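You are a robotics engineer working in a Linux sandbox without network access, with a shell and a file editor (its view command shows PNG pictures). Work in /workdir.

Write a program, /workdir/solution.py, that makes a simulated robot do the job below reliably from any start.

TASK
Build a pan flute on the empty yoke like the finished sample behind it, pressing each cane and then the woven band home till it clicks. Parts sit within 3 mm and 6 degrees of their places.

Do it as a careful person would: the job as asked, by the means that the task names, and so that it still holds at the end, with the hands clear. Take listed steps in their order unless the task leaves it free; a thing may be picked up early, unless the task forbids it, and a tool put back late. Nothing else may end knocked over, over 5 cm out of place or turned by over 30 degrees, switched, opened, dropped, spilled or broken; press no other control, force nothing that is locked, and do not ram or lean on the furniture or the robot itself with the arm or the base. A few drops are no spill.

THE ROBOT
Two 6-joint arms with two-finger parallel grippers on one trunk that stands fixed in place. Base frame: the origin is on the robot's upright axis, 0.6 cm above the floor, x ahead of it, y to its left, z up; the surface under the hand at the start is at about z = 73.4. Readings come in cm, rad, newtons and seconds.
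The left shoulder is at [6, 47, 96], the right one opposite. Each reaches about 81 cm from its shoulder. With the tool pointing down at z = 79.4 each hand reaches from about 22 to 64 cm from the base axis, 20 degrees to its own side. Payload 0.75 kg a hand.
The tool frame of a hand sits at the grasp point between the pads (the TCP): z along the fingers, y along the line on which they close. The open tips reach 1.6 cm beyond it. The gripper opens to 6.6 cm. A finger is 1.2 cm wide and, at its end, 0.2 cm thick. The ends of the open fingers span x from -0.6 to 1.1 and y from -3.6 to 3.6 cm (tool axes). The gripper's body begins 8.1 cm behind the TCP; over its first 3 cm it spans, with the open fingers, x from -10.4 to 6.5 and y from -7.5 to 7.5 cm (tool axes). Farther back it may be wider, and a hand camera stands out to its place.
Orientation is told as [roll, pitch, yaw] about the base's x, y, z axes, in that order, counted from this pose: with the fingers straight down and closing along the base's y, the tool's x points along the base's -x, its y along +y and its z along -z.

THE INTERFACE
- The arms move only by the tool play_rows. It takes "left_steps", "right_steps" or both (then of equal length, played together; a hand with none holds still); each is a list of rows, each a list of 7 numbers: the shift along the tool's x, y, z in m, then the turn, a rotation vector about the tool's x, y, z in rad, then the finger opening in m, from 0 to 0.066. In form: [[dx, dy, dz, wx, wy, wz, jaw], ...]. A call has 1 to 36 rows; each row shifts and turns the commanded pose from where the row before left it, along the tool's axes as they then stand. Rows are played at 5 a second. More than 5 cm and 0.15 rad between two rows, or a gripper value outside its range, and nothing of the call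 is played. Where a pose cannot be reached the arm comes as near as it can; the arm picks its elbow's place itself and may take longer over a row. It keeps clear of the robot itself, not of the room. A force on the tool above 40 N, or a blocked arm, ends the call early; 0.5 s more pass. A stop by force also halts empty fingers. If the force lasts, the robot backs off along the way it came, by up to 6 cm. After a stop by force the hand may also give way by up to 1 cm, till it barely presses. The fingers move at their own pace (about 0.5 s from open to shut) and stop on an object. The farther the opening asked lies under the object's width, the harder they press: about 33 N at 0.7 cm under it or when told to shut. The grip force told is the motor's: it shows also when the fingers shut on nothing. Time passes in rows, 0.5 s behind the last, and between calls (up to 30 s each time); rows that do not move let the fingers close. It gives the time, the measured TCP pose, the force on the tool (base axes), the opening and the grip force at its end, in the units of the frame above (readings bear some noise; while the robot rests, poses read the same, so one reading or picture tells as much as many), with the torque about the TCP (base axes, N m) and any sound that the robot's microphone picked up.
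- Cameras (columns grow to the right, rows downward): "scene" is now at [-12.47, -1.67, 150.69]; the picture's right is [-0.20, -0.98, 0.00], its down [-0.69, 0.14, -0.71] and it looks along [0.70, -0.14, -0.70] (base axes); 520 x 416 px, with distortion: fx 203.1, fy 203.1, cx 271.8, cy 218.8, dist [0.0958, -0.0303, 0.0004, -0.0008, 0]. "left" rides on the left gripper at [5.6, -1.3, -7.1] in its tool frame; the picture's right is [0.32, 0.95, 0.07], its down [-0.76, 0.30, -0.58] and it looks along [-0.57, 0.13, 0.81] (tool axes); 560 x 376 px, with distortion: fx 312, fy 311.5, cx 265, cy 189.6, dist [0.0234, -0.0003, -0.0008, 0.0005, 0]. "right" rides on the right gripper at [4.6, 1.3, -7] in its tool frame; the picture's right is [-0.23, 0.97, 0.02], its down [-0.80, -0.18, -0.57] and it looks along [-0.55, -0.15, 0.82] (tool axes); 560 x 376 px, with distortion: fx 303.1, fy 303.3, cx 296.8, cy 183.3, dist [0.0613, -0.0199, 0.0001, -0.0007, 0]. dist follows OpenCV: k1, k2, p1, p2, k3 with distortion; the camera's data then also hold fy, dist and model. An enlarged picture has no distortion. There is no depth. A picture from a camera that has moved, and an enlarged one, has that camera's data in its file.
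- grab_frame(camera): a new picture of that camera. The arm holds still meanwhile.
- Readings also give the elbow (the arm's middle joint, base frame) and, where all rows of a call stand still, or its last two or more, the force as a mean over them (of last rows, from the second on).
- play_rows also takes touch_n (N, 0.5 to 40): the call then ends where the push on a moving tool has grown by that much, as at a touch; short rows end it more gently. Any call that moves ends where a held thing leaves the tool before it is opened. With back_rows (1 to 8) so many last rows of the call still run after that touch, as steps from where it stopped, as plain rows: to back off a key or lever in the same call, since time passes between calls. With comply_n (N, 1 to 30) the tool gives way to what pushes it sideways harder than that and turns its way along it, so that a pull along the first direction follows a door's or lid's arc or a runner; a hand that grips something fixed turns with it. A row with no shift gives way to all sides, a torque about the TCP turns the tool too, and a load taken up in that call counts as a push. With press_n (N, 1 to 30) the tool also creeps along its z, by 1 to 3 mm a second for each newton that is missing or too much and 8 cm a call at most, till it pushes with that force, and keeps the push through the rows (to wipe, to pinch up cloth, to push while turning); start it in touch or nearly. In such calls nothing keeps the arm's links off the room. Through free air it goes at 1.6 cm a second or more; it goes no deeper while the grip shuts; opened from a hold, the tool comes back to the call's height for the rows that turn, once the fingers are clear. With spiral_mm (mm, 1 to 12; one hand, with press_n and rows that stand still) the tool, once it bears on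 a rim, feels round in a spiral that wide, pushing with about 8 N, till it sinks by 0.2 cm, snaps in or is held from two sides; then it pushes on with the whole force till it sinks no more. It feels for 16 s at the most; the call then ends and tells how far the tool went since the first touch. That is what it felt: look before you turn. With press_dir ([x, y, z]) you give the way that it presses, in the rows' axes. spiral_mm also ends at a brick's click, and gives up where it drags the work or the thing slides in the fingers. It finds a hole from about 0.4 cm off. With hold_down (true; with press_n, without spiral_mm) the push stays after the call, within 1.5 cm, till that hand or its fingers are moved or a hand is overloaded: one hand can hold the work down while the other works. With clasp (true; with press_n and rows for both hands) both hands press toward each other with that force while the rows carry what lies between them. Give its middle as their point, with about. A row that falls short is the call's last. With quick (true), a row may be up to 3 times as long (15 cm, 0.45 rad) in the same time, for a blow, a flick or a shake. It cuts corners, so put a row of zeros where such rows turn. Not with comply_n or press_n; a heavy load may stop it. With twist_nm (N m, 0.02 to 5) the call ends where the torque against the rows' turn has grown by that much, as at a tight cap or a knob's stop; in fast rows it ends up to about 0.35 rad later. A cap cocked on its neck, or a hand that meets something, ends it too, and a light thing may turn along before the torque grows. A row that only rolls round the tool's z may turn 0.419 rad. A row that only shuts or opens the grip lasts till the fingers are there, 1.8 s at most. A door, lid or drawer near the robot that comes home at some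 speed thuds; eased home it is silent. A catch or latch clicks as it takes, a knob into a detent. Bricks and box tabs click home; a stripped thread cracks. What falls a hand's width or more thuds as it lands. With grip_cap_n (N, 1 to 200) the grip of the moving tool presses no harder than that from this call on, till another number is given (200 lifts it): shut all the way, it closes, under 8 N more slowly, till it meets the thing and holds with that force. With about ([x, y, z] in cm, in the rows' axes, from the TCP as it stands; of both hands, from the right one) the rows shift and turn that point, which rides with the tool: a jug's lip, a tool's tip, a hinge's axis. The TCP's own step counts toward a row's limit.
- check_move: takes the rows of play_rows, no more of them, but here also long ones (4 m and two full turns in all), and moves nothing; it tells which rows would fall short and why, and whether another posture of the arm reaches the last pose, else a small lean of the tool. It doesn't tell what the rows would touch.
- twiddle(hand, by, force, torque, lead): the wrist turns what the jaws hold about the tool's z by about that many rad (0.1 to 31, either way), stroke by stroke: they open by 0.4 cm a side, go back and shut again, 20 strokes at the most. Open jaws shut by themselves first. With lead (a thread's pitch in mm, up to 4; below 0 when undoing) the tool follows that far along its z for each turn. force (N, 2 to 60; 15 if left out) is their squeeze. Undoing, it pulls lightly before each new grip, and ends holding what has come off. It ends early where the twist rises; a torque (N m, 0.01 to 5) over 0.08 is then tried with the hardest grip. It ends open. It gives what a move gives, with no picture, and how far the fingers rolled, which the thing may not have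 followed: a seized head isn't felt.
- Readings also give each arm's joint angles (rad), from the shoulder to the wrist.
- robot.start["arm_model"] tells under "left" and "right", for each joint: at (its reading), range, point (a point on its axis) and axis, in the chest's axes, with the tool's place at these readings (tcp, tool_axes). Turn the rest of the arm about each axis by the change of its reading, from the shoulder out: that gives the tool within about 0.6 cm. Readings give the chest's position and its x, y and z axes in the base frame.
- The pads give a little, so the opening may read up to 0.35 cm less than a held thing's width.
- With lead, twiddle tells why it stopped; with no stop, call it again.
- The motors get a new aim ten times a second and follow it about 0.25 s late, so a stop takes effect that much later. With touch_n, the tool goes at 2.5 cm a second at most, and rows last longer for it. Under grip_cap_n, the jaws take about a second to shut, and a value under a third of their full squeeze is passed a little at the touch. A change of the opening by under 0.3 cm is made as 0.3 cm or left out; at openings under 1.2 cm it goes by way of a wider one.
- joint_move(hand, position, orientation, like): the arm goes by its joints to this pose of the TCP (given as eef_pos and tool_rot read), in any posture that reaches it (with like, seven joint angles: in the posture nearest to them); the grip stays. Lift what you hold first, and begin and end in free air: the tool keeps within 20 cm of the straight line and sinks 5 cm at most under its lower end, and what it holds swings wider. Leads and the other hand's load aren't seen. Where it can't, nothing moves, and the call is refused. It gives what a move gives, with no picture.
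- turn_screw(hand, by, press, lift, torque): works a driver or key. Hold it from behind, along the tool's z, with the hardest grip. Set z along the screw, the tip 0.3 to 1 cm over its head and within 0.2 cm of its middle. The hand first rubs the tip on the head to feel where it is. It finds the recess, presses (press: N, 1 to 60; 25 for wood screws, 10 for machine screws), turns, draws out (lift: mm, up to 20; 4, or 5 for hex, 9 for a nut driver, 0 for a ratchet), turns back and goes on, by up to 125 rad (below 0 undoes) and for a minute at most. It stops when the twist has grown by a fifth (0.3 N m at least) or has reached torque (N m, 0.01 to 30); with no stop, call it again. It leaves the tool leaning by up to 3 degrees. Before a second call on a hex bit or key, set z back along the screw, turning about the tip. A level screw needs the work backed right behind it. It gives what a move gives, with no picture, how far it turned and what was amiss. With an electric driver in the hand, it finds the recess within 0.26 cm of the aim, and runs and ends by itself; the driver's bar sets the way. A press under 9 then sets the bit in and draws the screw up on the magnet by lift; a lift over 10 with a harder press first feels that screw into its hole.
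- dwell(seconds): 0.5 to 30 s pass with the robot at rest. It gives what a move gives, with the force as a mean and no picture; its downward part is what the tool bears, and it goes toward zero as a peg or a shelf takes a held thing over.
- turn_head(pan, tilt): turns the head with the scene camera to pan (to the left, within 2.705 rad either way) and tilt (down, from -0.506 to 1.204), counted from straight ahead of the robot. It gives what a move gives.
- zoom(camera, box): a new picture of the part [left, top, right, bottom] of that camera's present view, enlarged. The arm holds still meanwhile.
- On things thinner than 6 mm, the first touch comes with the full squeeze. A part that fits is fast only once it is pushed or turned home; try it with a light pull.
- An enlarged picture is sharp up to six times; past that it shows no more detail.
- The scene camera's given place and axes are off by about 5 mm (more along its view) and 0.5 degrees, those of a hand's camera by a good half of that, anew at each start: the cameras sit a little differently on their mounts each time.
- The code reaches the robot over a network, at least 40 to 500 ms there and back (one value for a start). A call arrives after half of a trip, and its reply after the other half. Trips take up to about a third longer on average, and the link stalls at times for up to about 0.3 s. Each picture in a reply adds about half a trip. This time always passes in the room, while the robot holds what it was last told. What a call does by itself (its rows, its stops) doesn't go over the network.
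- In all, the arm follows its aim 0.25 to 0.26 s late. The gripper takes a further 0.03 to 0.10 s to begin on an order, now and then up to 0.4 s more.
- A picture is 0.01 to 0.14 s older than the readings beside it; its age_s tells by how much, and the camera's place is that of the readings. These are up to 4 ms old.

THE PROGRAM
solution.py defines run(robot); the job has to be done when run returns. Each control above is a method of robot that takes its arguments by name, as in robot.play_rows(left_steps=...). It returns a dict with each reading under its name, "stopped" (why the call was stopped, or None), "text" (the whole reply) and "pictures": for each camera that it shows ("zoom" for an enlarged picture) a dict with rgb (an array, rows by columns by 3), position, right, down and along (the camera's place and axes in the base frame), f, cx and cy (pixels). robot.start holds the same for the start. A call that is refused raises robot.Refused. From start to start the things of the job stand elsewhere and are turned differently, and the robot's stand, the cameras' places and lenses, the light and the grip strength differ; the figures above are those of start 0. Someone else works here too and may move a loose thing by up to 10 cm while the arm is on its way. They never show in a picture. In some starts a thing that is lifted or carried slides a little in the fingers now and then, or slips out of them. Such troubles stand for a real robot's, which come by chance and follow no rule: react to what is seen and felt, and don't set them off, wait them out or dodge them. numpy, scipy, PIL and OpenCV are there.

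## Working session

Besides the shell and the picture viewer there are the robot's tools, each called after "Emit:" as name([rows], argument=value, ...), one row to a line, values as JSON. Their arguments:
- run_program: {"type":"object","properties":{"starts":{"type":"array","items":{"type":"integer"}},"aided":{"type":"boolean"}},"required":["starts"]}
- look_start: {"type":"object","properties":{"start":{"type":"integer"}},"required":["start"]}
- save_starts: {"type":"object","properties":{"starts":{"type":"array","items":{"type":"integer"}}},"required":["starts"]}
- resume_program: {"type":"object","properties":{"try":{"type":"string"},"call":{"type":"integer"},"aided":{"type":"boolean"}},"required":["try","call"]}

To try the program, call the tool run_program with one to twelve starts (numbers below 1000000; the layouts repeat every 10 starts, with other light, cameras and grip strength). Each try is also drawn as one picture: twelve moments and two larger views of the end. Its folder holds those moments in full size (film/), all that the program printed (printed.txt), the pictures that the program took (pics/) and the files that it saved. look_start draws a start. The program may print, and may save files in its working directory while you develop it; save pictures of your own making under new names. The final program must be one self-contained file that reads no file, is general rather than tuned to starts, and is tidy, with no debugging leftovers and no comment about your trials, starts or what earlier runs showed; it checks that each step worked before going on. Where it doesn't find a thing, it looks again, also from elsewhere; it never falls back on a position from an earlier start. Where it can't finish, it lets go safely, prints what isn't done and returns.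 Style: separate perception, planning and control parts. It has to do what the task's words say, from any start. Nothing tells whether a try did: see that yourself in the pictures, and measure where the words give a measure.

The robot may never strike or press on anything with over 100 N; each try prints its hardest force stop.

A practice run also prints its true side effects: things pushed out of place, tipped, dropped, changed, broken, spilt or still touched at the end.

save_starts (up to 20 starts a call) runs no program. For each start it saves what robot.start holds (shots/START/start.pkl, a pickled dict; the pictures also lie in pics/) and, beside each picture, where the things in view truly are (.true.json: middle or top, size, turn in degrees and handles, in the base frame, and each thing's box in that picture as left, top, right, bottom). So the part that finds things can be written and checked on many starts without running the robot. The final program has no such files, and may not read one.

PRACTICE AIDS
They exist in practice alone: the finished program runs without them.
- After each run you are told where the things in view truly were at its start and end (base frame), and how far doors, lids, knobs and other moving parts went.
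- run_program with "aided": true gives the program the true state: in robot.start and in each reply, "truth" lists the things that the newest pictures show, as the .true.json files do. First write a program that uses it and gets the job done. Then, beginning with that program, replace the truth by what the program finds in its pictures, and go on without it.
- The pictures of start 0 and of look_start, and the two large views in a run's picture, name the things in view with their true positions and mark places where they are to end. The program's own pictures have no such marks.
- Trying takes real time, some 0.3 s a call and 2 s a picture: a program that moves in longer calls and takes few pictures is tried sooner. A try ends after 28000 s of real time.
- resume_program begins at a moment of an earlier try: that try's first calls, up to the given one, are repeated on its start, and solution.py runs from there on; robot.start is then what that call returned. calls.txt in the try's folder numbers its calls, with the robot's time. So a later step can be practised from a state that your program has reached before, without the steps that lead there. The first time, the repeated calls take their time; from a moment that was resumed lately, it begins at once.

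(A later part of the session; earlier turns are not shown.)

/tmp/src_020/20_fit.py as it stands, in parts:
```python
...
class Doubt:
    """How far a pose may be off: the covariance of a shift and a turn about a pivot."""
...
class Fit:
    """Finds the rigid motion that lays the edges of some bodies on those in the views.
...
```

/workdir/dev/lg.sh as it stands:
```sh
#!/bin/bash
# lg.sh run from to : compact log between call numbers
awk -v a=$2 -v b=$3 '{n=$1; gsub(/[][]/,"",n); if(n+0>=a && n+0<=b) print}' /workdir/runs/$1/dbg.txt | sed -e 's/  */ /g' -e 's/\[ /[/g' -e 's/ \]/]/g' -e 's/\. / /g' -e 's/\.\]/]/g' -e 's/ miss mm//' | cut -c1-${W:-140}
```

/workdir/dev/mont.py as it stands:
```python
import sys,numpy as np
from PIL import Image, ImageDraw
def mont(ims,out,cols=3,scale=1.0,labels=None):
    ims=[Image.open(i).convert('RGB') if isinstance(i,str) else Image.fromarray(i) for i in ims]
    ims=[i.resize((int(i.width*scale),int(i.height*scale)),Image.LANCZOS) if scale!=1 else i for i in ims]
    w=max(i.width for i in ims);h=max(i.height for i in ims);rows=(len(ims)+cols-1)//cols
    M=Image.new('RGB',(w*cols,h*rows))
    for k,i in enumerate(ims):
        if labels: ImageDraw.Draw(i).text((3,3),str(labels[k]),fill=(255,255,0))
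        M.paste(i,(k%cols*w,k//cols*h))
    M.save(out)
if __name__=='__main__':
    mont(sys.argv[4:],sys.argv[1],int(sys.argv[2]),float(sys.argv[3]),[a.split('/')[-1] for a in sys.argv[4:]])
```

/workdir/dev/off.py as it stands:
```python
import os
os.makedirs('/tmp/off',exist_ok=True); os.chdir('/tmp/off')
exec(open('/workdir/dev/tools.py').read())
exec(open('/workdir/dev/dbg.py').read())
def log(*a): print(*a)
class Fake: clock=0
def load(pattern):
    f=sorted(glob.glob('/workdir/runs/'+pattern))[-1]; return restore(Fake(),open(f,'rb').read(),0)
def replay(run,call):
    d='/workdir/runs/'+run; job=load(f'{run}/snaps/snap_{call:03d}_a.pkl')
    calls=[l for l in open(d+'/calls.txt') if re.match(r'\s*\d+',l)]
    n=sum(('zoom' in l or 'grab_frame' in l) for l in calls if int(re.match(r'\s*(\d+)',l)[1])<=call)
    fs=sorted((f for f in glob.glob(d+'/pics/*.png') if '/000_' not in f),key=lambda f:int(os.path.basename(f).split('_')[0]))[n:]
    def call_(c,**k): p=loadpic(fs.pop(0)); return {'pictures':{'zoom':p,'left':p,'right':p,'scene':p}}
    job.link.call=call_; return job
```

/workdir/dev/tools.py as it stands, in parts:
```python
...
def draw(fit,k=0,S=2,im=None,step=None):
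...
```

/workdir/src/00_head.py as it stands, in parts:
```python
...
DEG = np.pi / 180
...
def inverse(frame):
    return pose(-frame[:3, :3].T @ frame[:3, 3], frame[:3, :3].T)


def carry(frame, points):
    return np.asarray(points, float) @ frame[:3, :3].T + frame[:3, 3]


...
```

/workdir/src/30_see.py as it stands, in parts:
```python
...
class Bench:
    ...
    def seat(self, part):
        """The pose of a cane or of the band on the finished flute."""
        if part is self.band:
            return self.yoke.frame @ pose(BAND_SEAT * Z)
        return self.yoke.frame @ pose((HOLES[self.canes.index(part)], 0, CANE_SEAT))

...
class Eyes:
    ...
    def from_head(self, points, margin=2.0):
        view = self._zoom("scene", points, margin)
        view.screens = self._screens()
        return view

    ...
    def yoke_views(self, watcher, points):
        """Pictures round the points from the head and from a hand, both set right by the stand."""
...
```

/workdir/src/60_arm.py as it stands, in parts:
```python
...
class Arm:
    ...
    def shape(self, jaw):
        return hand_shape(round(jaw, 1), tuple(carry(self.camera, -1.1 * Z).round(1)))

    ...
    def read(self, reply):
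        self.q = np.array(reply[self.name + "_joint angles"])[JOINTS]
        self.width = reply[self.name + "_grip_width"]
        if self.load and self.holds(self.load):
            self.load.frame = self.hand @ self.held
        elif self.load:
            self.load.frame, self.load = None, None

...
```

```bash
cd /workdir && dev/lg.sh 023_start101 316 384 | grep -v " fit .* watch" | head -62
```

```text
[318] fit 137 find_hand 11 sup [0.98] [65] step [0.05 0.04 0.02] [0.05 -0.07 0.1]
[318] fit 138 sight purple cane 1 sup [0.77] [198] step [0.03 -0.28 -0.15] [0.38 0.28 0]
[319] slide right [1.3 -1.12 2.19] deg [0.18 -0.29 -0.06] F [1 1 2] w 3.4
[320] slide right [-1.53 -0.07 -0.21] deg [0.06 -0.06 -0.02] F [2 0 2] w 3.4
[321] grip right 0.0 -> 1.27 32.6
[322] slide right [0.41 0.41 -0.21] deg [0.16 0.07 0.16] F [5 1 -3] w 1.27
[323] slide right [-0.85 -0.21 -0.77] deg [-0.12 0.39 -0.08] F [0 0 -4] w 1.27
[324] slide right [3.08 1.08 1.69] deg [0.27 -0.78 -0.06] F [1 -1 -4] w 1.27
[324] > insert purple cane t=616
[324] > bring right left t=616
[324] > travel right t=616
[326] > post_helper t=626
[328] fit 140 yoke_views 2 sup [0.52] [375] step [0.06 -0.03 0.05] [0.34 0.1 -0.35]
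[328] WATCH mm [18 1.54 67.64] tilt [-1.29 0.91] yaw -83.1 pinch [-0.1 -0.2 7.6] f 143
[328] > enter purple cane t=626
[329] slide right [-4.1 0.49 -2.93] deg [-0.15 1.06 0.3] F [9 1 -3] w 1.27
[331] fit 145 yoke_views 2 sup [0.47] [354] step [0 0.01 0] [-0.01 0.09 0.02]
[331] WATCH mm [-0.78 -3.5 47.02] tilt [3.12 -8.22] yaw -80.0 pinch [-0.2 -0.1 7.4] f 147
[332] slide right [0.29 -0.52 -0.44] deg [-0.14 -0.1 -0.1] F [-8 -1 2] w 1.27
[334] fit 149 yoke_views 2 sup [0.46] [381] step [-0.01 0 0] [0.01 0.04 -0]
[334] WATCH mm [0.4 2.3 43.42] tilt [4.19 -7.83] yaw -80.3 pinch [-0.1 -0.2 7.5] f 150
[335] slide right [1.14 -0.58 4.13] deg [0.61 0.05 -0.35] F [-1 -2 6] w 1.27
[336] slide right [0.65 -0.58 3.74] deg [0.65 0.03 -0.28] F [-3 -3 10] w 1.27
[337] slide right [1.55 2.64 3.11] deg [-0.06 -0.44 0.51] F [-9 -5 12] w 1.29
[341] fit 152 yoke_views 2 sup [0.45] [387] step [0.02 0 -0] [0.08 0.06 0.02]
[341] WATCH mm [-0.11 2.17 36.85] tilt [0.46 1.94] yaw -80.5 pinch [-0 -0.2 7.4] f 155
[343] slide right [1.34 -1.13 -2.32] deg [-0.24 -0.16 0.01] F [7 2 -3] w 1.29
[345] fit 157 yoke_views 2 sup [0.46] [402] step [0.01 -0.03 -0.01] [0.01 0.07 -0.09]
[345] WATCH mm [12.65 1.66 67.49] tilt [-0.14 -0.66] yaw -80.0 pinch [-0.1 -0.1 7.2] f 158
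[345] > enter purple cane t=648
[346] slide right [-0.46 1.42 1.16] deg [0.1 0.08 0.31] F [8 2 -2] w 1.29
[348] fit 160 yoke_views 2 sup [0.46] [390] step [0.01 -0 -0] [-0.02 0.01 0.01]
[348] WATCH mm [-1.59 1.03 47.64] tilt [4.55 -7.58] yaw -79.6 pinch [-0.1 -0.3 7.4] f 163
[349] slide right [-1.38 1.8 2.12] deg [0.56 0.23 0.02] F [3 -1 6] w 1.29
[353] fit 165 yoke_views 2 sup [0.44] [388] step [0.02 0 -0.01] [0.04 0.03 0.02]
[353] WATCH mm [0.4 1.3 37.01] tilt [-2.07 0.74] yaw -80.7 pinch [-0 -0.2 7.3] f 167
[355] slide right [1.64 -0.75 -1.44] deg [-0.29 -0.59 0.08] F [8 2 -3] w 1.29
[357] fit 169 yoke_views 2 sup [0.49] [384] step [0.02 -0.03 0.02] [0.14 0.14 -0.14]
[357] WATCH mm [12.4 3.4 66.12] tilt [1.08 -1.12] yaw -79.9 pinch [-0 -0.3 7.3] f 170
[357] > enter purple cane t=663
[358] slide right [-0.64 -0.34 -0.97] deg [0.01 0.08 0.05] F [9 1 -3] w 1.29
[360] fit 172 yoke_views 2 sup [0.45] [384] step [-0 0.02 0.01] [-0.05 0.06 -0.01]
[360] WATCH mm [-0.26 1.55 47.85] tilt [2.33 -10.07] yaw -79.4 pinch [-0.2 -0 7.3] f 175
[361] slide right [0.96 0.38 3.34] deg [0.41 -0.03 -0.35] F [-9 -3 5] w 1.29
[365] fit 177 yoke_views 2 sup [0.47] [391] step [0.03 -0.01 -0.02] [0.04 0.05 -0]
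[365] WATCH mm [-2.94 0.43 36.89] tilt [3.68 3.01] yaw -79.9 pinch [-0.1 -0.2 7.3] f 179
[367] slide right [-0.01 -0.12 -2.68] deg [0.04 0.18 0.04] F [7 1 -3] w 1.27
[369] fit 181 yoke_views 2 sup [0.48] [408] step [-0.01 -0.02 -0] [0.01 0.07 -0.03]
[369] WATCH mm [14.22 1.47 65.85] tilt [-0.62 -1.12] yaw -80.0 pinch [-0.1 -0.3 7.2] f 182
[369] > enter purple cane t=678
[370] slide right [0.47 0.29 0.78] deg [-0.15 0.06 0.06] F [9 2 -3] w 1.27
[372] fit 184 yoke_views 2 sup [0.46] [393] step [0.01 -0 -0] [-0.02 0.03 -0.01]
[372] WATCH mm [-1.19 2.42 48.83] tilt [2.41 -10.18] yaw -80.2 pinch [-0.3 -0.1 7.3] f 187
[373] slide right [1.34 -0.13 3.01] deg [0.42 -0.53 0.23] F [-8 -3 5] w 1.27
[377] fit 189 yoke_views 2 sup [0.45] [392] step [0.01 0.01 -0.01] [0.03 0.05 0.03]
[377] WATCH mm [-2.18 2.73 36.78] tilt [2.5 1.24] yaw -80.4 pinch [-0.1 -0.2 7.2] f 192
[379] slide right [0.38 0.61 -2.66] deg [-0.07 0.17 0.03] F [10 2 -3] w 1.27
[381] fit 194 yoke_views 2 sup [0.47] [406] step [0 -0.02 -0] [0.02 0.02 -0.04]
[381] WATCH mm [13.4 2.69 66.8] tilt [-1.84 -2.12] yaw -80.0 pinch [-0.2 -0.2 7.1] f 196
[381] TROUBLE the purple cane does not go into its hole
[381] > recover t=693
[381] > park t=693
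```

```bash
cd /workdir && dev/lg.sh 023_start102 309 365 | grep -v " fit .* watch" | head -48
```

```text
[309] slide right [0.97 -0.42 -0.07] deg [-0.17 0.16 -0.21] F [3 1 -4] w 2.05
[309] > secure purple cane t=628
[309] > post_helper t=628
[311] fit 151 yoke_views 2 sup [0.53] [238] step [0.01 -0.02 0.01] [0.2 -0.03 -0.03]
[311] INSPECT purple cane True [-0.03 -0.29 0.7] tilt [-0.09 0.12] f 151 clicks 7 []
[311] SNAP band
[311] > mount band t=628
[311] > fetch band t=628
[311] transfer right band 0.68 at [3.09 0 1.27] lean 35 az 103 q [0.17 0.5 2.2 0.96 0.75 -2.52]
[311] > pick right band t=628
[311] > travel right t=628
[313] fit 152 find_hand 11 sup [0.69] [557] step [0.13 -0.01 0.32] [-0.32 0.91 -0.06]
[313] fit 153 sight band 1 sup [0.91] [540] step [-1.62 6.1 -0.3] [0.02 -0.69 -1.31]
[313] TROUBLE the band is not where it was
[313] > recover t=633
[313] > park t=633
[314] > release left t=635
[315] grip left 7.45 -> 6.6 0.0
[316] > release right t=638
[317] grip right 5.89 -> 5.83 0.1
[317] > travel left t=639
[319] > travel right t=646
[322] fit 154 find_again band 1 sup [0.88] [882] step [-1.63 6.01 -0.04] [-0.17 -0.21 -1.51]
[322] SNAP band
[322] > mount band t=652
[322] > fetch band t=652
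[322] transfer right band 0.63 at [3.09 0 1.27] lean 35 az 101 q [0.37 0.49 2.21 1.12 0.65 -2.46]
[322] > pick right band t=652
[322] > travel right t=652
[324] fit 155 find_hand 11 sup [0.74] [513] step [-0.07 0.08 0.06] [-0.37 -0.11 -0.55]
[324] fit 156 sight band 1 sup [0.92] [881] step [0.01 -0.15 0.07] [-0.12 -0.04 0.57]
[325] slide right [-2.17 -1.88 -0.65] deg [0.21 0.16 -0.08] F [-3 -2 3] w 5.04
[326] slide right [0.65 -0.19 -1] deg [-0.37 0.01 0.07] F [-3 -2 0] w 5.04
[327] grip right 0.0 -> 2.88 32.8
[328] slide right [0.91 0.17 0.46] deg [0.1 -0.31 -0.14] F [5 1 -6] w 2.88
[329] slide right [-2.36 -0.75 -1.17] deg [-0.11 0.41 0.38] F [2 1 -6] w 2.88
[330] slide right [1.1 1.29 0.14] deg [0.08 0.03 0.25] F [-0 -1 -4] w 2.88
[330] > thread band t=670
[330] > bring right left t=670
[330] > travel right t=670
[331] > post_helper t=674
[331] > travel left t=674
[333] fit 157 find_hand 11 sup [0.72] [2412] step [-0.05 -0.12 0.08] [0.28 -0.08 0.27]
[335] WATCH mm [-1.33 1.89 148.03] tilt [0.57 -0.98] yaw 0.9 pinch [3.2 -0.1 1.3] f 162
[335] > start_band band t=680
[336] slide right [-0.23 -0.82 -1.4] deg [-0.01 0.16 -0.31] F [1 -0 2] w 2.88
[338] WATCH mm [1.31 0.48 130.72] tilt [-0.15 0.49] yaw -0.5 pinch [3.2 -0.2 1.4] f 165
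[339] slide right [0.67 -0.5 -0.08] deg [0.08 0.25 -0.23] F [10 2 -0] w 2.88
```

```bash
cd /workdir && dev/lg.sh 023_start102 340 365 | grep -v " fit " | head -22; dev/lg.sh 023_start101 384 424 | grep -v " fit \|> " | tail -18; python3 dev/mont.py /tmp/o.png 2 0.5 runs/023_start101/f0150_[01].jpg runs/023_start101/f0155_[01].jpg runs/023_start102/f0168_[01].jpg
```

```text
[341] WATCH mm [0.39 0.77 130.78] tilt [0.03 -0.09] yaw -0.4 pinch [3.2 -0.2 1.4] f 168
[342] slide right [0.55 1.17 4.44] deg [0.14 -0.59 -0.26] F [2 -0 4] w 2.88
[344] WATCH mm [-1.94 0.78 115.56] tilt [3.82 -0.58] yaw -0.0 pinch [3.2 -0.2 1.4] f 171
[344] > start_band band t=694
[345] slide right [-0.43 -0.22 -2.65] deg [0.06 0.37 0.73] F [-1 -0 -5] w 2.88
[347] WATCH mm [1.41 -0.09 130.86] tilt [0.11 0.18] yaw 0.6 pinch [3 -0.3 1.4] f 174
[348] slide right [0.16 -0.31 -0.1] deg [-0.22 -0.04 0.1] F [11 3 -1] w 2.88
[350] WATCH mm [-0.15 -0.07 129.34] tilt [-0.15 -0.27] yaw 0.1 pinch [3.1 -0.2 1.4] f 177
[351] slide right [0.09 0.34 2.88] deg [0.48 -0.34 -0.32] F [2 -0 6] w 2.88
[353] WATCH mm [-1.45 -0.18 115.15] tilt [4.55 -0.47] yaw -0.2 pinch [3.1 -0.2 1.4] f 180
[353] > start_band band t=706
[354] slide right [-0.85 0.72 -4.09] deg [-0.33 0.5 0.18] F [-11 -5 -2] w 2.88
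[356] WATCH mm [-0.44 0.12 130.01] tilt [-0.15 0.15] yaw 0.0 pinch [3.1 -0.3 1.3] f 183
[357] slide right [0.9 0.79 3.76] deg [0.3 -0.22 0.01] F [2 -0 5] w 2.88
[359] WATCH mm [-1.27 -0.02 115.47] tilt [4.28 -0.22] yaw -0.2 pinch [3 -0.2 1.3] f 186
[359] > start_band band t=714
[360] slide right [-0.58 -1.34 -4.45] deg [-0.27 0.21 0.01] F [-10 -4 -2] w 2.88
[362] WATCH mm [1.14 0.1 128.91] tilt [0.08 -0.13] yaw 0.0 pinch [3 -0.3 1.3] f 189
[363] slide right [0.01 0.41 3.97] deg [0.27 -0.22 -0.18] F [-1 -2 4] w 2.88
[365] WATCH mm [-1.38 -0.09 115.05] tilt [4.92 -0.56] yaw -0.6 pinch [3 -0.2 1.4] f 192
[365] TROUBLE the band does not go over the canes
[365] > recover t=722
[391] slide right [0.85 0.32 -0.66] deg [-0.01 -0.18 -0.03] F [5 4 -5] w 2.16
[397] SNAP purple
[397] transfer right purple cane 0.51 at [0 -0 7.5] lean 50 az -19 q [1.2 0.81 1.39 -0.99 1.17 2.07]
[400] slide right [-1.39 -4.42 -3] deg [-0.33 0.27 -0.05] F [-2 -3 1] w 3.45
[401] slide right [2 3.67 2.29] deg [0.28 -0.08 0.21] F [-2 -2 2] w 3.45
[402] slide right [-0.38 -1.8 0.88] deg [-0.04 -0.04 -0.4] F [3 8 -5] w 3.45
[403] slide right [-0.84 0.36 -1.55] deg [0.02 -0 0.08] F [-2 -7 3] w 3.45
[405] slide right [0.28 0.9 0.72] deg [0.52 -0.16 -0.14] F [4 7 -4] w 1.24
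[406] slide right [-0.91 -0.6 0.64] deg [-0.06 -0.16 0.06] F [4 6 -4] w 1.24
[407] slide right [0.27 0.22 -0.56] deg [-0.29 0.51 -0.19] F [1 2 -3] w 1.24
[412] WATCH mm [19.27 0.12 65.19] tilt [-1.26 -0.09] yaw 40.8 pinch [-0 0.1 7.5] f 209
[413] slide right [-2.54 2.01 -2.72] deg [-0.27 0.64 0.1] F [8 2 -2] w 1.24
[415] WATCH mm [-2.27 -1.96 45.65] tilt [2.81 -8.56] yaw 39.8 pinch [0.2 0.1 7.5] f 212
[416] slide right [-0.11 -0.23 0.83] deg [0 0.06 -0.4] F [-7 -1 2] w 1.24
[418] WATCH mm [0.23 1.33 44.35] tilt [4.1 -7.9] yaw 39.5 pinch [0.1 0.1 7.6] f 215
[419] slide right [1.1 -0.68 3.13] deg [0.25 -0.2 -0.09] F [-8 -4 4] w 1.24
[423] WATCH mm [0.2 -1.31 23.75] tilt [-1.01 -0.73] yaw 40.2 pinch [0.3 0.1 7.5] f 220
[424] slide right [-1.34 0.24 -0.15] deg [-0.03 0.09 0.27] F [-11 -3 5] w 1.24
```

View /tmp/o.png

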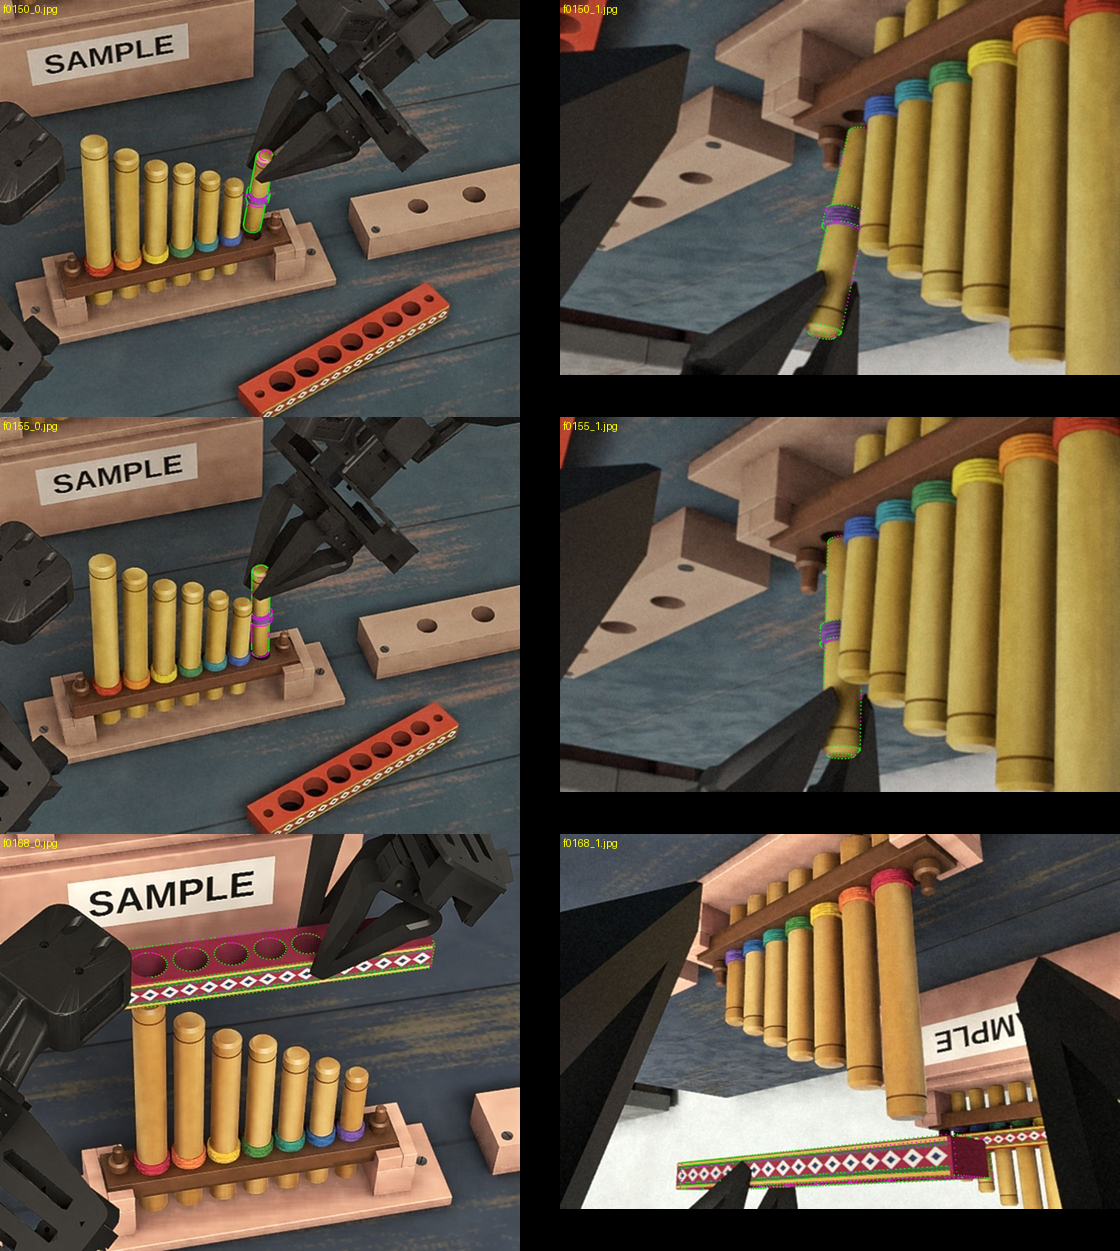

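```bash
cd /workdir && dev/lg.sh 023_start101 424 452 | grep -v " fit .*watch\|> " | head -30; grep -h "INSPECT red" runs/023_*/dbg.txt | cut -c1-80; cat > /tmp/a.py <<'EOF'
exec(open('/workdir/dev/off.py').read())
job=replay('023_start102',339); b=job.bench; part=b.band
views=job.eyes.yoke_views(job.helper,part.corners)
for c in b.canes[:3]:
    top=carry(b.seat(c),c.shape.high[2]*Z)
    f=Fit([c],views,Doubt(top,0.15,.7*DEG)); print(c.name,10*carry(inverse(b.seat(c))@f.frame,[[0,0,3],c.shape.high[2]*Z]))
    if c is b.canes[0]: cv2.imwrite('/tmp/o.png',np.hstack([draw(f,0,3)[300:1100,300:700,::-1],draw(f,1,3)[80:880,750:1250,::-1]]))
EOF
python3 /tmp/a.py
```

```text
[424] slide right [-1.34 0.24 -0.15] deg [-0.03 0.09 0.27] F [-11 -3 5] w 1.24
[425] urge -9 right [-0.13 -0.24 -0.27] deg [-0.06 -0.2 0.2] F [3 -0 9] w 1.24
[426] TEXT heard: snap
[426] urge -13 right [-0.41 -0.46 -0.97] deg [-0.12 -0.27 0.19] F [1 0 12] w 1.24
[426] PRESS calls 2 moved [-0.41 -0.46 -1.23]
[429] slide right [0.87 -2.08 -1.33] deg [-0.04 -0.04 -0.1] F [-0 1 -4] w 2.05
[431] fit 222 yoke_views 2 sup [0.44] [340] step [0.06 -0.06 -0.01] [0.26 0 -0.06]
[431] INSPECT purple cane True [0.15 -0.28 0.72] tilt [1.91 0.33] f 222 clicks 7 []
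[431] SNAP band
[431] transfer right band 0.75 at [7.01 0 1.3] lean 5 az 115 q [0.34 0.59 1.82 0.14 0.76 -1.68]
[433] fit 223 find_hand 11 sup [0.87] [224] step [0.06 -0 0.09] [-0.19 -0.01 -0.13]
[433] fit 224 sight band 1 sup [0.96] [535] step [-0.05 0.05 0.03] [-0.1 0.03 0.17]
[434] slide right [-0.76 1.26 -1.25] deg [-0.05 0.48 0.16] F [-6 -3 3] w 4.95
[435] slide right [0.4 -0.74 0.57] deg [-0.1 -0.25 0.12] F [5 2 -4] w 4.95
[437] slide right [-1.89 -0.5 -1.07] deg [-0.05 0.29 0.05] F [4 2 -4] w 2.88
[438] slide right [2.9 -0.59 1.24] deg [0.14 -0.23 -0.25] F [2 2 -3] w 2.88
[439] slide right [-0.75 1.26 -0.63] deg [0.15 -0.21 0.14] F [6 2 -4] w 2.88
[442] fit 226 yoke_views 2 sup [0.42] [614] step [-0.1 0.15 0.03] [-0.22 0.08 -0.15]
[442] WATCH mm [1.39 3.69 145.63] tilt [-0.49 -1.41] yaw -0.1 pinch [7.1 -0.2 1.6] f 229
[443] slide right [-1.23 -0.91 -3.4] deg [-0.19 0.38 -0.1] F [-2 -1 2] w 2.88
[445] fit 231 yoke_views 2 sup [0.43] [613] step [0.01 0.01 0] [-0.06 0.04 -0.04]
[445] WATCH mm [1.85 1.09 127.53] tilt [-0.34 3.78] yaw -0.4 pinch [7 -0.5 1.8] f 232
[446] slide right [-0.23 0.74 0.64] deg [-0.25 0.18 0.29] F [11 6 1] w 2.88
[448] fit 234 yoke_views 2 sup [0.43] [614] step [-0.01 0.01 0] [0 0 -0.03]
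[448] WATCH mm [-1.72 -5.37 133.12] tilt [-0.13 1.98] yaw 0.6 pinch [7.1 -0.1 1.5] f 235
[449] slide right [-2.2 1.06 1.57] deg [0.32 0.07 -0.04] F [8 4 -0] w 2.88
[451] fit 237 yoke_views 2 sup [0.43] [613] step [-0.01 0.02 0.02] [0.01 0.07 -0]
[451] WATCH mm [-0.36 1.03 127.54] tilt [0.13 -5.74] yaw -0.2 pinch [7 -0.2 1.7] f 240
[452] slide right [2.8 0.72 2.93] deg [0.29 -0.78 0.02] F [-9 -4 0] w 2.88
[68]    INSPECT red cane True [0.49 0.36 0.19] tilt [-0.26  0.19] f 29 clicks 1 
[66]    INSPECT red cane True [0.22 0.22 0.2 ] tilt [-0.08  0.31] f 29 clicks 1 
[89]    INSPECT red cane True [-0.03  0.23  0.35] tilt [0.02 0.42] f 37 clicks 1
[109]    INSPECT red cane True [ 0.64  0.79 -0.1 ] tilt [-0.34  0.19] f 32 click
[95]    INSPECT red cane True [0.13 0.22 0.23] tilt [-0.07  0.36] f 26 clicks 1 
[367]    INSPECT red cane True [ 0.19 -0.24  1.63] tilt [ 0.05 -0.11] f 149 clic
[88]    INSPECT red cane True [0.56 0.7  0.02] tilt [-0.23  0.19] f 34 clicks 1 
[84]    INSPECT red cane True [-0.    0.52  0.06] tilt [-0.06  0.21] f 34 clicks
[69]    INSPECT red cane True [ 0.23 -0.08  0.48] tilt [-0.21  0.5 ] f 29 clicks
[342]    INSPECT red cane True [ 0.3  -0.03  1.73] tilt [-0.17 -0.43] f 139 clic
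[98]    INSPECT red cane True [0.43 0.41 0.05] tilt [-0.1   0.34] f 34 clicks 1 
[65]    INSPECT red cane True [0.1  0.39 0.17] tilt [-0.06  0.32] f 26 clicks 1 
    fit 3 <module> red cane 1 sup [0.81 0.64] [309, 329] step [-0.1   0.01  0.03] [-0.1  -0.36  0.  ]
red cane [[  0.12   0.33  30.67]
 [ -0.11   0.48 165.67]]
    fit 4 <module> orange cane 1 sup [0.86 0.67] [334, 299] step [-0.08 -0.    0.07] [-0.04 -0.41  0.  ]
orange cane [[  0.14   0.44  30.89]
 [ -0.08   0.62 147.89]]
    fit 5 <module> yellow cane 1 sup [0.83 0.67] [310, 279] step [-0.15  0.01  0.15] [ 0.15 -0.51  0.  ]
yellow cane [[ -0.02  -0.1   31.24]
 [ -0.16   0.14 132.24]]
```

View /tmp/o.png

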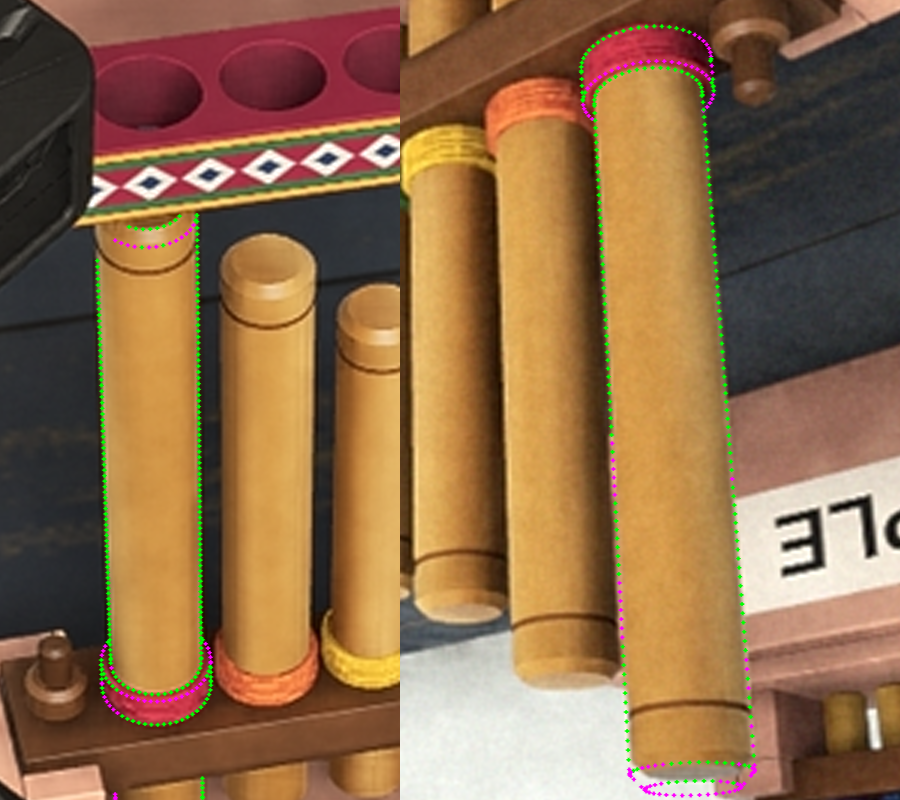

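```bash
cd /workdir && cat > /tmp/a.py <<'EOF'
exec(open('/workdir/dev/off.py').read())
ims=[]
for run,call in (('023_start102',339),('023_start101',443)):
    job=replay(run,call); b=job.bench; part=b.band
    views=job.eyes.yoke_views(job.helper,part.corners)
    for c in b.canes: c.frame=b.seat(c)
    for v in views:
        f0=Fit([b.yoke,b.stand,*b.canes],[v],Doubt(b.yoke.middle,0,0),0)
        f=Fit([b.yoke,b.stand,*b.canes],[v],Doubt(b.yoke.middle,0.2,.7*DEG))
        v.frame=inverse(f.motion)@v.frame
        for bd in (b.yoke,b.stand): Fit([bd],[v],Doubt(b.yoke.middle,(.1,.1,0.0),(0,0,.3*DEG)))
    f=Fit([b.yoke,b.stand,*b.canes],[v],Doubt(b.yoke.middle,0,0),0)
    ims.append(draw(f,0,3)[:650,250:1450,::-1])
cv2.imwrite('/tmp/o.png',np.vstack(ims))
EOF
python3 /tmp/a.py
```

```text
    fit 3 <module>  9 sup [0.66] [2755] step [0. 0. 0.] [-0.  0.  0.]
    fit 4 <module>  9 sup [0.78] [2755] step [ 0.12 -0.03 -0.04] [-0.07  0.43 -0.25]
    fit 5 <module>  1 sup [0.61] [357] step [-0.04  0.    0.  ] [-0.    0.    0.18]
    fit 6 <module>  1 sup [0.82] [385] step [-0.08  0.03 -0.  ] [ 0.   -0.    0.18]
    fit 7 <module>  9 sup [0.64] [1971] step [0. 0. 0.] [-0.  0. -0.]
    fit 8 <module>  9 sup [0.75] [1988] step [ 0.2  -0.15 -0.15] [-0.36 -0.31 -0.57]
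    fit 9 <module>  1 sup [0.65] [316] step [0.02 0.01 0.  ] [-0.    0.    0.26]
    fit 10 <module>  1 sup [0.83] [137] step [-0.05  0.03  0.  ] [ 0.    0.   -0.19]
    fit 11 <module>  9 sup [0.75] [1988] step [-0.  0. -0.] [-0. -0. -0.]
    fit 13 yoke_views  2 sup [0.43] [613] step [0.01 0.01 0.  ] [-0.06  0.04 -0.04]
    fit 14 <module>  9 sup [0.43] [2903] step [0. 0. 0.] [ 0. -0.  0.]
    fit 15 <module>  9 sup [0.69] [2839] step [-0.35 -0.08  0.49] [3.56 0.28 2.91]
    fit 16 <module>  1 sup [0.65] [316] step [0.02 0.02 0.  ] [-0.    0.   -0.09]
    fit 17 <module>  1 sup [0.6] [407] step [-0.06  0.07  0.  ] [-0.   -0.    0.02]
    fit 18 <module>  9 sup [0.22] [2174] step [ 0. -0.  0.] [-0.  0.  0.]
    fit 19 <module>  9 sup [0.67] [1974] step [-0.38 -0.35  0.27] [ 3.07 -0.32  3.79]
    fit 20 <module>  1 sup [0.56] [331] step [ 0.04  0.04 -0.  ] [0.   0.   0.08]
    fit 21 <module>  1 sup [0.47] [274] step [-0.07 -0.06  0.  ] [-0.   -0.    0.17]
    fit 22 <module>  9 sup [0.67] [1974] step [ 0. -0.  0.] [ 0. -0.  0.]
```

View /tmp/o.png

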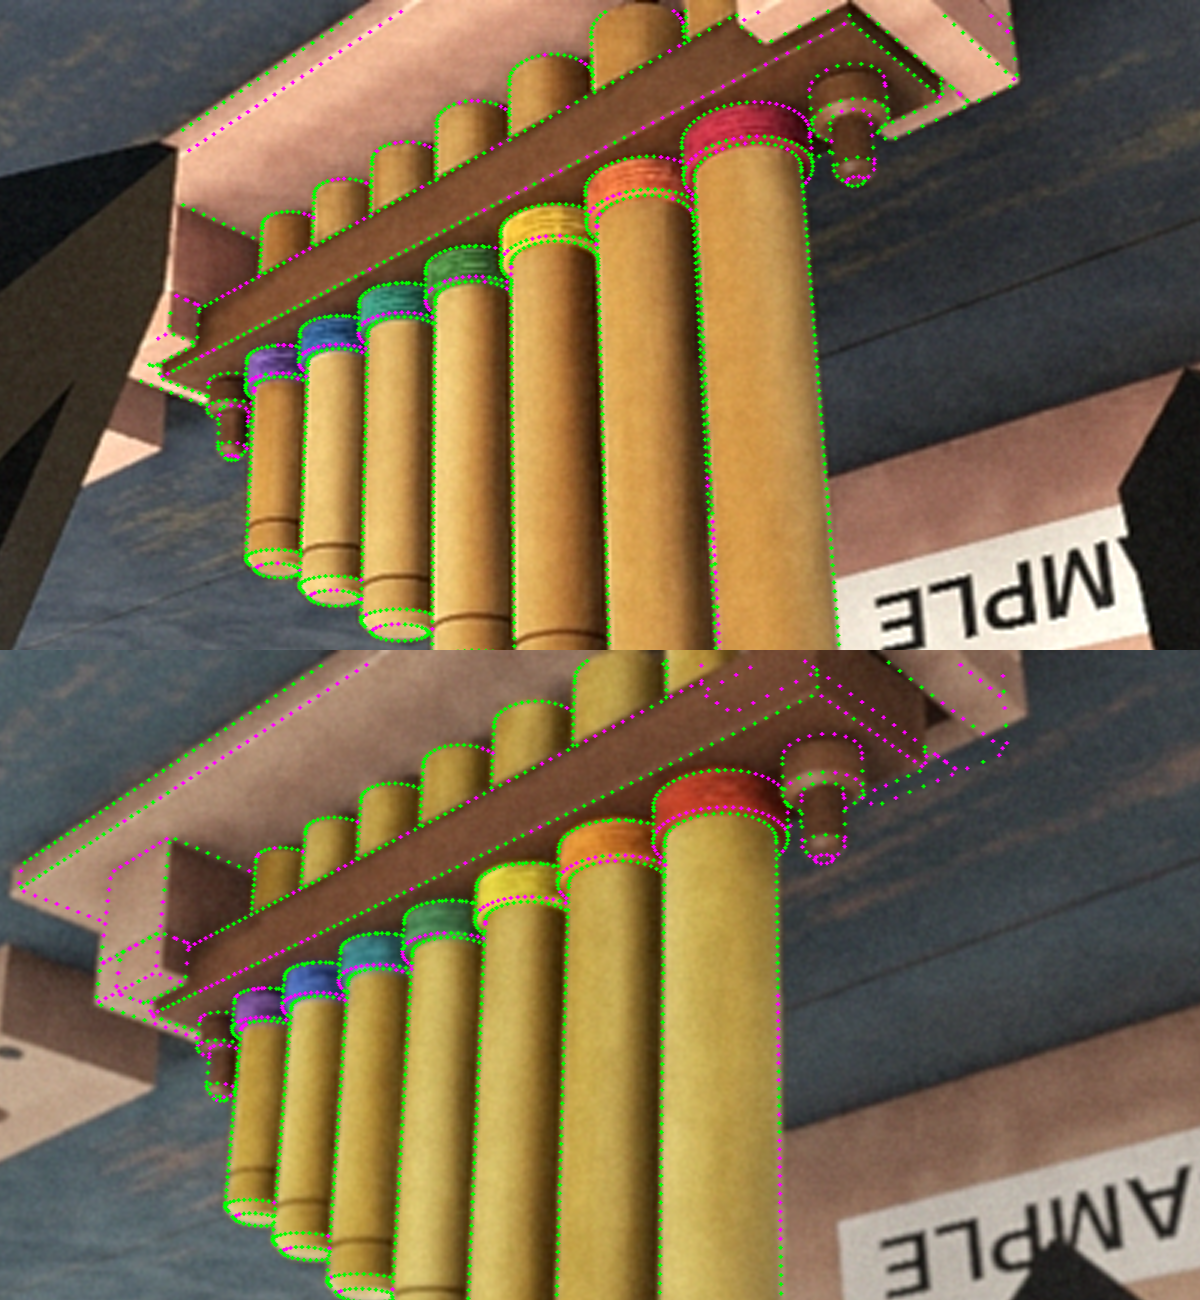

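```bash
cd /workdir && dev/lg.sh 023_start101 381 412 | grep -v " slide " | head -40; cat > /tmp/a.py <<'EOF'
exec(open('/workdir/dev/off.py').read())
QUIET=True
def log(*a): pass
for call in (379,409,410,413,421,429):
    try: job=replay('023_start101',call)
    except Exception: continue
    b=job.bench
    for c in b.seated: c.frame=b.seat(c)
    v=job.eyes.from_head(b.yoke.corners)
    f=Fit([b.yoke,*b.seated],[v],Doubt(b.yoke.middle,0.3,1.5*DEG),10000); print(call,f.support,f.step[:3],f.step[3:]/DEG)
EOF
python3 /tmp/a.py
```

```text
[381] fit 194 yoke_views 2 sup [0.47] [406] step [0 -0.02 -0] [0.02 0.02 -0.04]
[381] fit 195 watch purple cane 1 sup [0.53 0.66] [212, 222] step [0.04 -0.03 0.13] [-0.74 -1.17 -0.06]
[381] fit 196 watch purple cane 1 sup [0.51 0.73] [216, 221] step [-0.04 0.03 0.13] [-1.72 -2.33 -0.06]
[381] WATCH mm [13.4 2.69 66.8] tilt [-1.84 -2.12] yaw -80.0 pinch [-0.2 -0.2 7.1] f 196
[381] TROUBLE the purple cane does not go into its hole
[381] > recover t=693
[381] > park t=693
[382] > release left t=696
[383] grip left 7.43 -> 6.58 0.0
[384] > put right t=698
[384] > bring right t=698
[384] > travel right t=698
[386] fit 197 watch purple cane 1 sup [0.84] [203] step [0.19 0.01 0.09] [0.6 0.2 -0.06]
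[386] fit 198 watch purple cane 1 sup [0.84] [203] step [0.21 0.01 0.06] [0.6 0.25 -0.05]
[386] fit 199 watch purple cane 1 sup [0.83] [199] step [0.36 -0 -0.13] [0.59 0.45 0.02]
[386] WATCH mm [-153.29 -137.3 15.22] tilt [0.48 0.04] yaw -79.6 pinch [0 -0.2 7] f 199
[389] > release right t=707
[390] grip right 2.12 -> 2.16 0.1
[391] > travel left t=710
[393] > travel right t=716
[396] fit 200 find_again purple cane 1 sup [0.85] [249] step [-0.07 -0.04 -0.14] [-0.22 -0 -0]
[397] fit 201 find_again band 1 sup [0.85] [882] step [0.03 -0.01 -0.07] [-0.12 0.29 0.02]
[397] SNAP purple
[397] > mount purple cane t=724
[397] > fetch purple cane t=724
[397] transfer right purple cane 0.51 at [0 -0 7.5] lean 50 az -19 q [1.2 0.81 1.39 -0.99 1.17 2.07]
[397] > pick right purple cane t=724
[397] > travel right t=724
[399] fit 202 find_hand 11 sup [0.56] [3426] step [0.08 -0.18 0.13] [0.29 0.25 0.14]
[399] fit 203 sight purple cane 1 sup [0.81] [215] step [0.1 -0.01 -0.15] [-0.3 -0.17 -0]
[404] grip right 0.0 -> 1.24 33.2
[407] > insert purple cane t=743
[407] > bring right left t=743
[407] > travel right t=743
[408] > post_helper t=751
[408] > travel left t=751
[410] fit 204 find_hand 11 sup [0.43] [3033] step [0.01 0.02 -0] [0.36 0.14 0.23]
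[412] fit 206 yoke_views 2 sup [0.48] [375] step [0.2 0.18 -0.01] [0.8 0.31 -0.57]
[412] fit 207 watch purple cane 1 sup [0.73 0.68] [216, 227] step [-0.08 -0.16 -0.18] [-0.53 0.24 0.01]
[412] fit 208 watch purple cane 1 sup [0.73 0.68] [216, 227] step [-0.07 -0.16 -0.18] [-0.52 0.27 0.02]
379 [0.7473100394710077] [-0.37 -0.02  0.52] [3.56 0.36 2.95]
409 [0.32914945005354984] [ 0.31 -0.28  0.31] [ 1.3  -1.54 -2.5 ]
413 [0.7465760501438214] [-0.37 -0.01  0.54] [3.59 0.29 2.98]
421 [0.7586858442437141] [-0.31 -0.1   0.48] [3.54 0.25 2.93]
429 [0.7456743218087516] [-0.35 -0.07  0.55] [3.37 1.28 2.96]
```

```bash
cd /workdir && grep "INSPECT\|yoke_views" runs/023_start101/dbg.txt | cut -c1-110 | head -12; n=$(grep -m1 "yoke_views" runs/023_start101/dbg.txt | sed 's/\[\([0-9]*\)\].*/\1/'); dev/lg.sh 023_start101 $((n-22)) $n | grep -v "fit"
```

```text
[66]    INSPECT red cane True [0.22 0.22 0.2 ] tilt [-0.08  0.31] f 29 clicks 1 []
[120]    INSPECT orange cane True [ 0.48  0.71 -0.21] tilt [-0.06  0.34] f 50 clicks 2 []
[173]    INSPECT yellow cane True [0.29 0.05 1.32] tilt [-0.14  0.47] f 74 clicks 2 []
[186]    INSPECT yellow cane True [0.27 0.28 0.04] tilt [-0.16  0.43] f 78 clicks 3 []
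[214]    INSPECT green cane True [0.25 0.34 0.14] tilt [-0.13  0.35] f 93 clicks 4 []
[248]    INSPECT teal cane True [0.21 0.26 0.12] tilt [-0.1   0.29] f 109 clicks 5 []
[302]     fit 132 yoke_views  2 sup [0.48] [440] step [-0.02  0.01 -0.  ] [-0.01  0.02  0.12]
[302]    INSPECT blue cane False [-0.63 -2.18  4.3 ] tilt [ 2.66 -0.62] f 132 clicks 5 []
[315]     fit 136 yoke_views  2 sup [0.5] [432] step [ 0.01 -0.    0.01] [ 0.09  0.05 -0.06]
[315]    INSPECT blue cane True [-0.41 -1.71  2.69] tilt [ 2.42 -0.48] f 136 clicks 6 []
[328]     fit 140 yoke_views  2 sup [0.52] [375] step [ 0.06 -0.03  0.05] [ 0.34  0.1  -0.35]
[331]     fit 145 yoke_views  2 sup [0.47] [354] step [0.   0.01 0.  ] [-0.01  0.09  0.02]
[283] WATCH mm [15.23 -3.23 64.31] tilt [-0.87 1.04] yaw -169.3 pinch [0.2 -0.1 7.7] f 122
[283] > enter blue cane t=550
[284] slide right [1.21 0.93 0.14] deg [0.23 -0.15 0.22] F [0 0 3] w 1.33
[286] WATCH mm [-1.05 3.33 47.06] tilt [4.07 -8.3] yaw -169.6 pinch [0.3 -0.1 7.8] f 125
[287] slide right [-0.88 0.27 1.19] deg [0.53 -0.09 -0.22] F [3 -0 4] w 1.33
[291] WATCH mm [-20.34 -0.81 0.6] tilt [-0.2 -0.39] yaw -169.8 pinch [-1.8 0.3 10.2] f 130
[292] slide right [-1.92 7.81 2.82] deg [-0.04 -0.22 0.56] F [8 5 -4] w 1.33
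[293] urge -9 right [-0.74 2.2 -1.17] deg [-0.46 -0.13 0.42] F [-4 2 7] w 1.33
[294] urge -13 right [-0.41 2.7 -0.6] deg [-0.18 0.01 0.23] F [-1 0 11] w 1.33
[295] urge -17 right [1.75 3.31 -2.01] deg [-0.27 -0.03 -0.1] F [6 2 14] w 1.33
[296] urge -21 right [1.16 3.07 -4.38] deg [-0.43 0.15 0.09] F [-1 1 18] w 1.33
[297] urge -21 right [-1.37 0.5 -17.56] deg [-1.71 0.67 0.16] F [8 5 7] w 1.33
[297] PRESS calls 5 moved [-1.37 0.5 -25.72]
[298] > release right t=576
[299] grip right 2.18 -> 2.14 0.1
[300] slide right [0.82 0.32 -2.98] deg [-0.15 0.07 -0.09] F [8 2 -5] w 2.14
[300] > secure blue cane t=578
[300] > post_helper t=578
[302] INSPECT blue cane False [-0.63 -2.18 4.3] tilt [2.66 -0.62] f 132 clicks 5 []
[302] > push_home blue cane t=578
```

```bash
cd /workdir; dev/lg.sh 023_start101 291 291;  dev/lg.sh 023_start106 352 357 | grep "fit\|WATCH"; dev/lg.sh 023_start119 98 104 | grep "fit\|WATCH"; dev/lg.sh 023_start107 377 402 | grep "fit\|WATCH\|transfer\|TROU" | uniq -c | head -30; python3 dev/mont.py /tmp/o.png 2 0.5 runs/023_start101/f0128_[01].jpg
```

```text
[291] fit 128 watch blue cane 1 sup [0.68 0.51] [203, 172] step [-0.05 -0.02 0.09] [1.08 -0.84 -0.02]
[291] fit 129 watch blue cane 1 sup [0.69 0.52] [202, 171] step [-0.05 -0.02 0.09] [1.03 -0.93 -0.01]
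[291] fit 130 watch blue cane 1 sup [0.69 0.72] [140, 132] step [-0.05 2.12 -2.42] [-0.27 -0.71 -0.07]
[291] WATCH mm [-20.34 -0.81 0.6] tilt [-0.2 -0.39] yaw -169.8 pinch [-1.8 0.3 10.2] f 130
[352] fit 149 watch purple cane 1 sup [0.63 0.73] [193, 216] step [-0.33 -0.34 0.09] [1.37 -1.37 0.04]
[352] fit 150 watch purple cane 1 sup [0.63 0.74] [193, 216] step [-0.35 -0.33 0.1] [1.16 -1.65 0.09]
[352] fit 151 watch purple cane 1 sup [0.62 0.75] [193, 216] step [-0.36 -0.33 0.1] [1.01 -1.81 2.63]
[352] WATCH mm [12.15 -2.91 67.94] tilt [1.08 -1.7] yaw 92.6 pinch [0.2 0.4 7.2] f 151
[357] fit 152 watch purple cane 1 sup [0.83] [194] step [0.14 0.1 -0.02] [-0.02 -0.09 -0.07]
[357] fit 153 watch purple cane 1 sup [0.83] [195] step [0.16 0.1 -0.04] [-0.03 -0.02 -0.04]
[357] fit 154 watch purple cane 1 sup [0.82] [189] step [0.27 0.1 -0.18] [-0.02 0.15 0.07]
[357] WATCH mm [-117.95 -136.54 17.67] tilt [-0.2 -0.53] yaw 109.8 pinch [0 0.3 7.2] f 154
[98] fit 37 watch orange cane 1 sup [0.83 0.75] [320, 329] step [-0.26 -0.46 0.56] [0.67 -0.89 0.04]
[98] fit 38 watch orange cane 1 sup [0.83 0.75] [320, 329] step [-0.26 -0.46 0.56] [0.67 -0.9 0.05]
[98] fit 39 watch orange cane 1 sup [0.83 0.76] [323, 328] step [-0.26 -0.47 0.56] [0.64 -0.94 2.78]
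[98] WATCH mm [14.75 -2.9 71.76] tilt [0.78 -0.84] yaw -37.2 pinch [-0.5 -0.2 9.6] f 39
[103] fit 40 watch orange cane 1 sup [0.89] [334] step [0.11 -0.08 -0.04] [0.02 -0.05 -0.06]
[103] fit 41 watch orange cane 1 sup [0.89] [334] step [0.13 -0.08 -0.08] [0.02 -0.02 -0.04]
[103] fit 42 watch orange cane 1 sup [0.89] [334] step [0.18 -0.08 -0.13] [0.02 0.03 0.03]
[103] WATCH mm [30.3 -138.63 13.69] tilt [0.2 0.15] yaw -10.2 pinch [-0.5 -0.4 9.7] f 42
      1 [377] transfer right band 0.65 at [3.06 0 1.29] lean 25 az 92 q [0.23 0.57 1.87 0.68 0.71 -1.91]
      1 [379] fit 152 find_hand 11 sup [0.77] [1426] step [0.08 0.1 0.06] [0.27 0.37 -0.1]
      1 [379] fit 153 sight band 1 sup [0.28] [541] step [-0.1 11.93 -0.01] [-0.72 -0.27 -1.68]
      1 [379] TROUBLE the band is not where it was
      1 [388] fit 154 find_again band 1 sup [0.64] [856] step [-1.66 6.32 -0.63] [-0.94 -8.42 -1.66]
      1 [388] transfer right band none
      1 [388] transfer right band 0.68 at [3.09 0 1.27] lean 35 az 92 q [0.64 0.66 1.78 1.04 0.57 -1.84]
      1 [388] transfer left band none
      1 [388] transfer right band none
      1 [388] transfer right band 0.68 at [3.09 0 1.27] lean 35 az 92 q [0.77 0.78 1.52 0.88 0.57 -1.53]
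      1 [388] transfer left band none
      1 [388] transfer right band none
      1 [388] transfer right band 0.68 at [3.09 0 1.27] lean 35 az 92 q [0.47 0.57 1.97 1.12 0.61 -2.09]
      1 [388] transfer left band none
      1 [388] transfer right band none
      1 [388] transfer right band 0.69 at [3.09 0 1.27] lean 35 az 92 q [0.88 0.95 1.16 0.67 0.65 -1.2]
      1 [388] transfer left band none
      1 [388] transfer right band none
      1 [388] transfer right band 0.68 at [3.09 0 1.27] lean 35 az 92 q [0.27 0.52 2.09 1.09 0.68 -2.27]
      1 [388] transfer left band none
      1 [388] transfer right band none
      1 [388] transfer right band 0.68 at [3.09 0 1.27] lean 35 az 92 q [0.72 0.58 1.95 1.22 0.49 -1.97]
      1 [388] transfer left band none
      1 [388] transfer right band none
      1 [388] transfer right band 0.68 at [3.09 0 1.27] lean 35 az 92 q [0.85 0.7 1.69 1.01 0.47 -1.62]
      1 [388] transfer left band none
      1 [388] transfer right band none
      1 [388] transfer right band 0.68 at [3.09 0 1.27] lean 35 az 92 q [0.54 0.49 2.15 1.3 0.54 -2.24]
      1 [388] transfer left band none
      1 [388] transfer right band none
```

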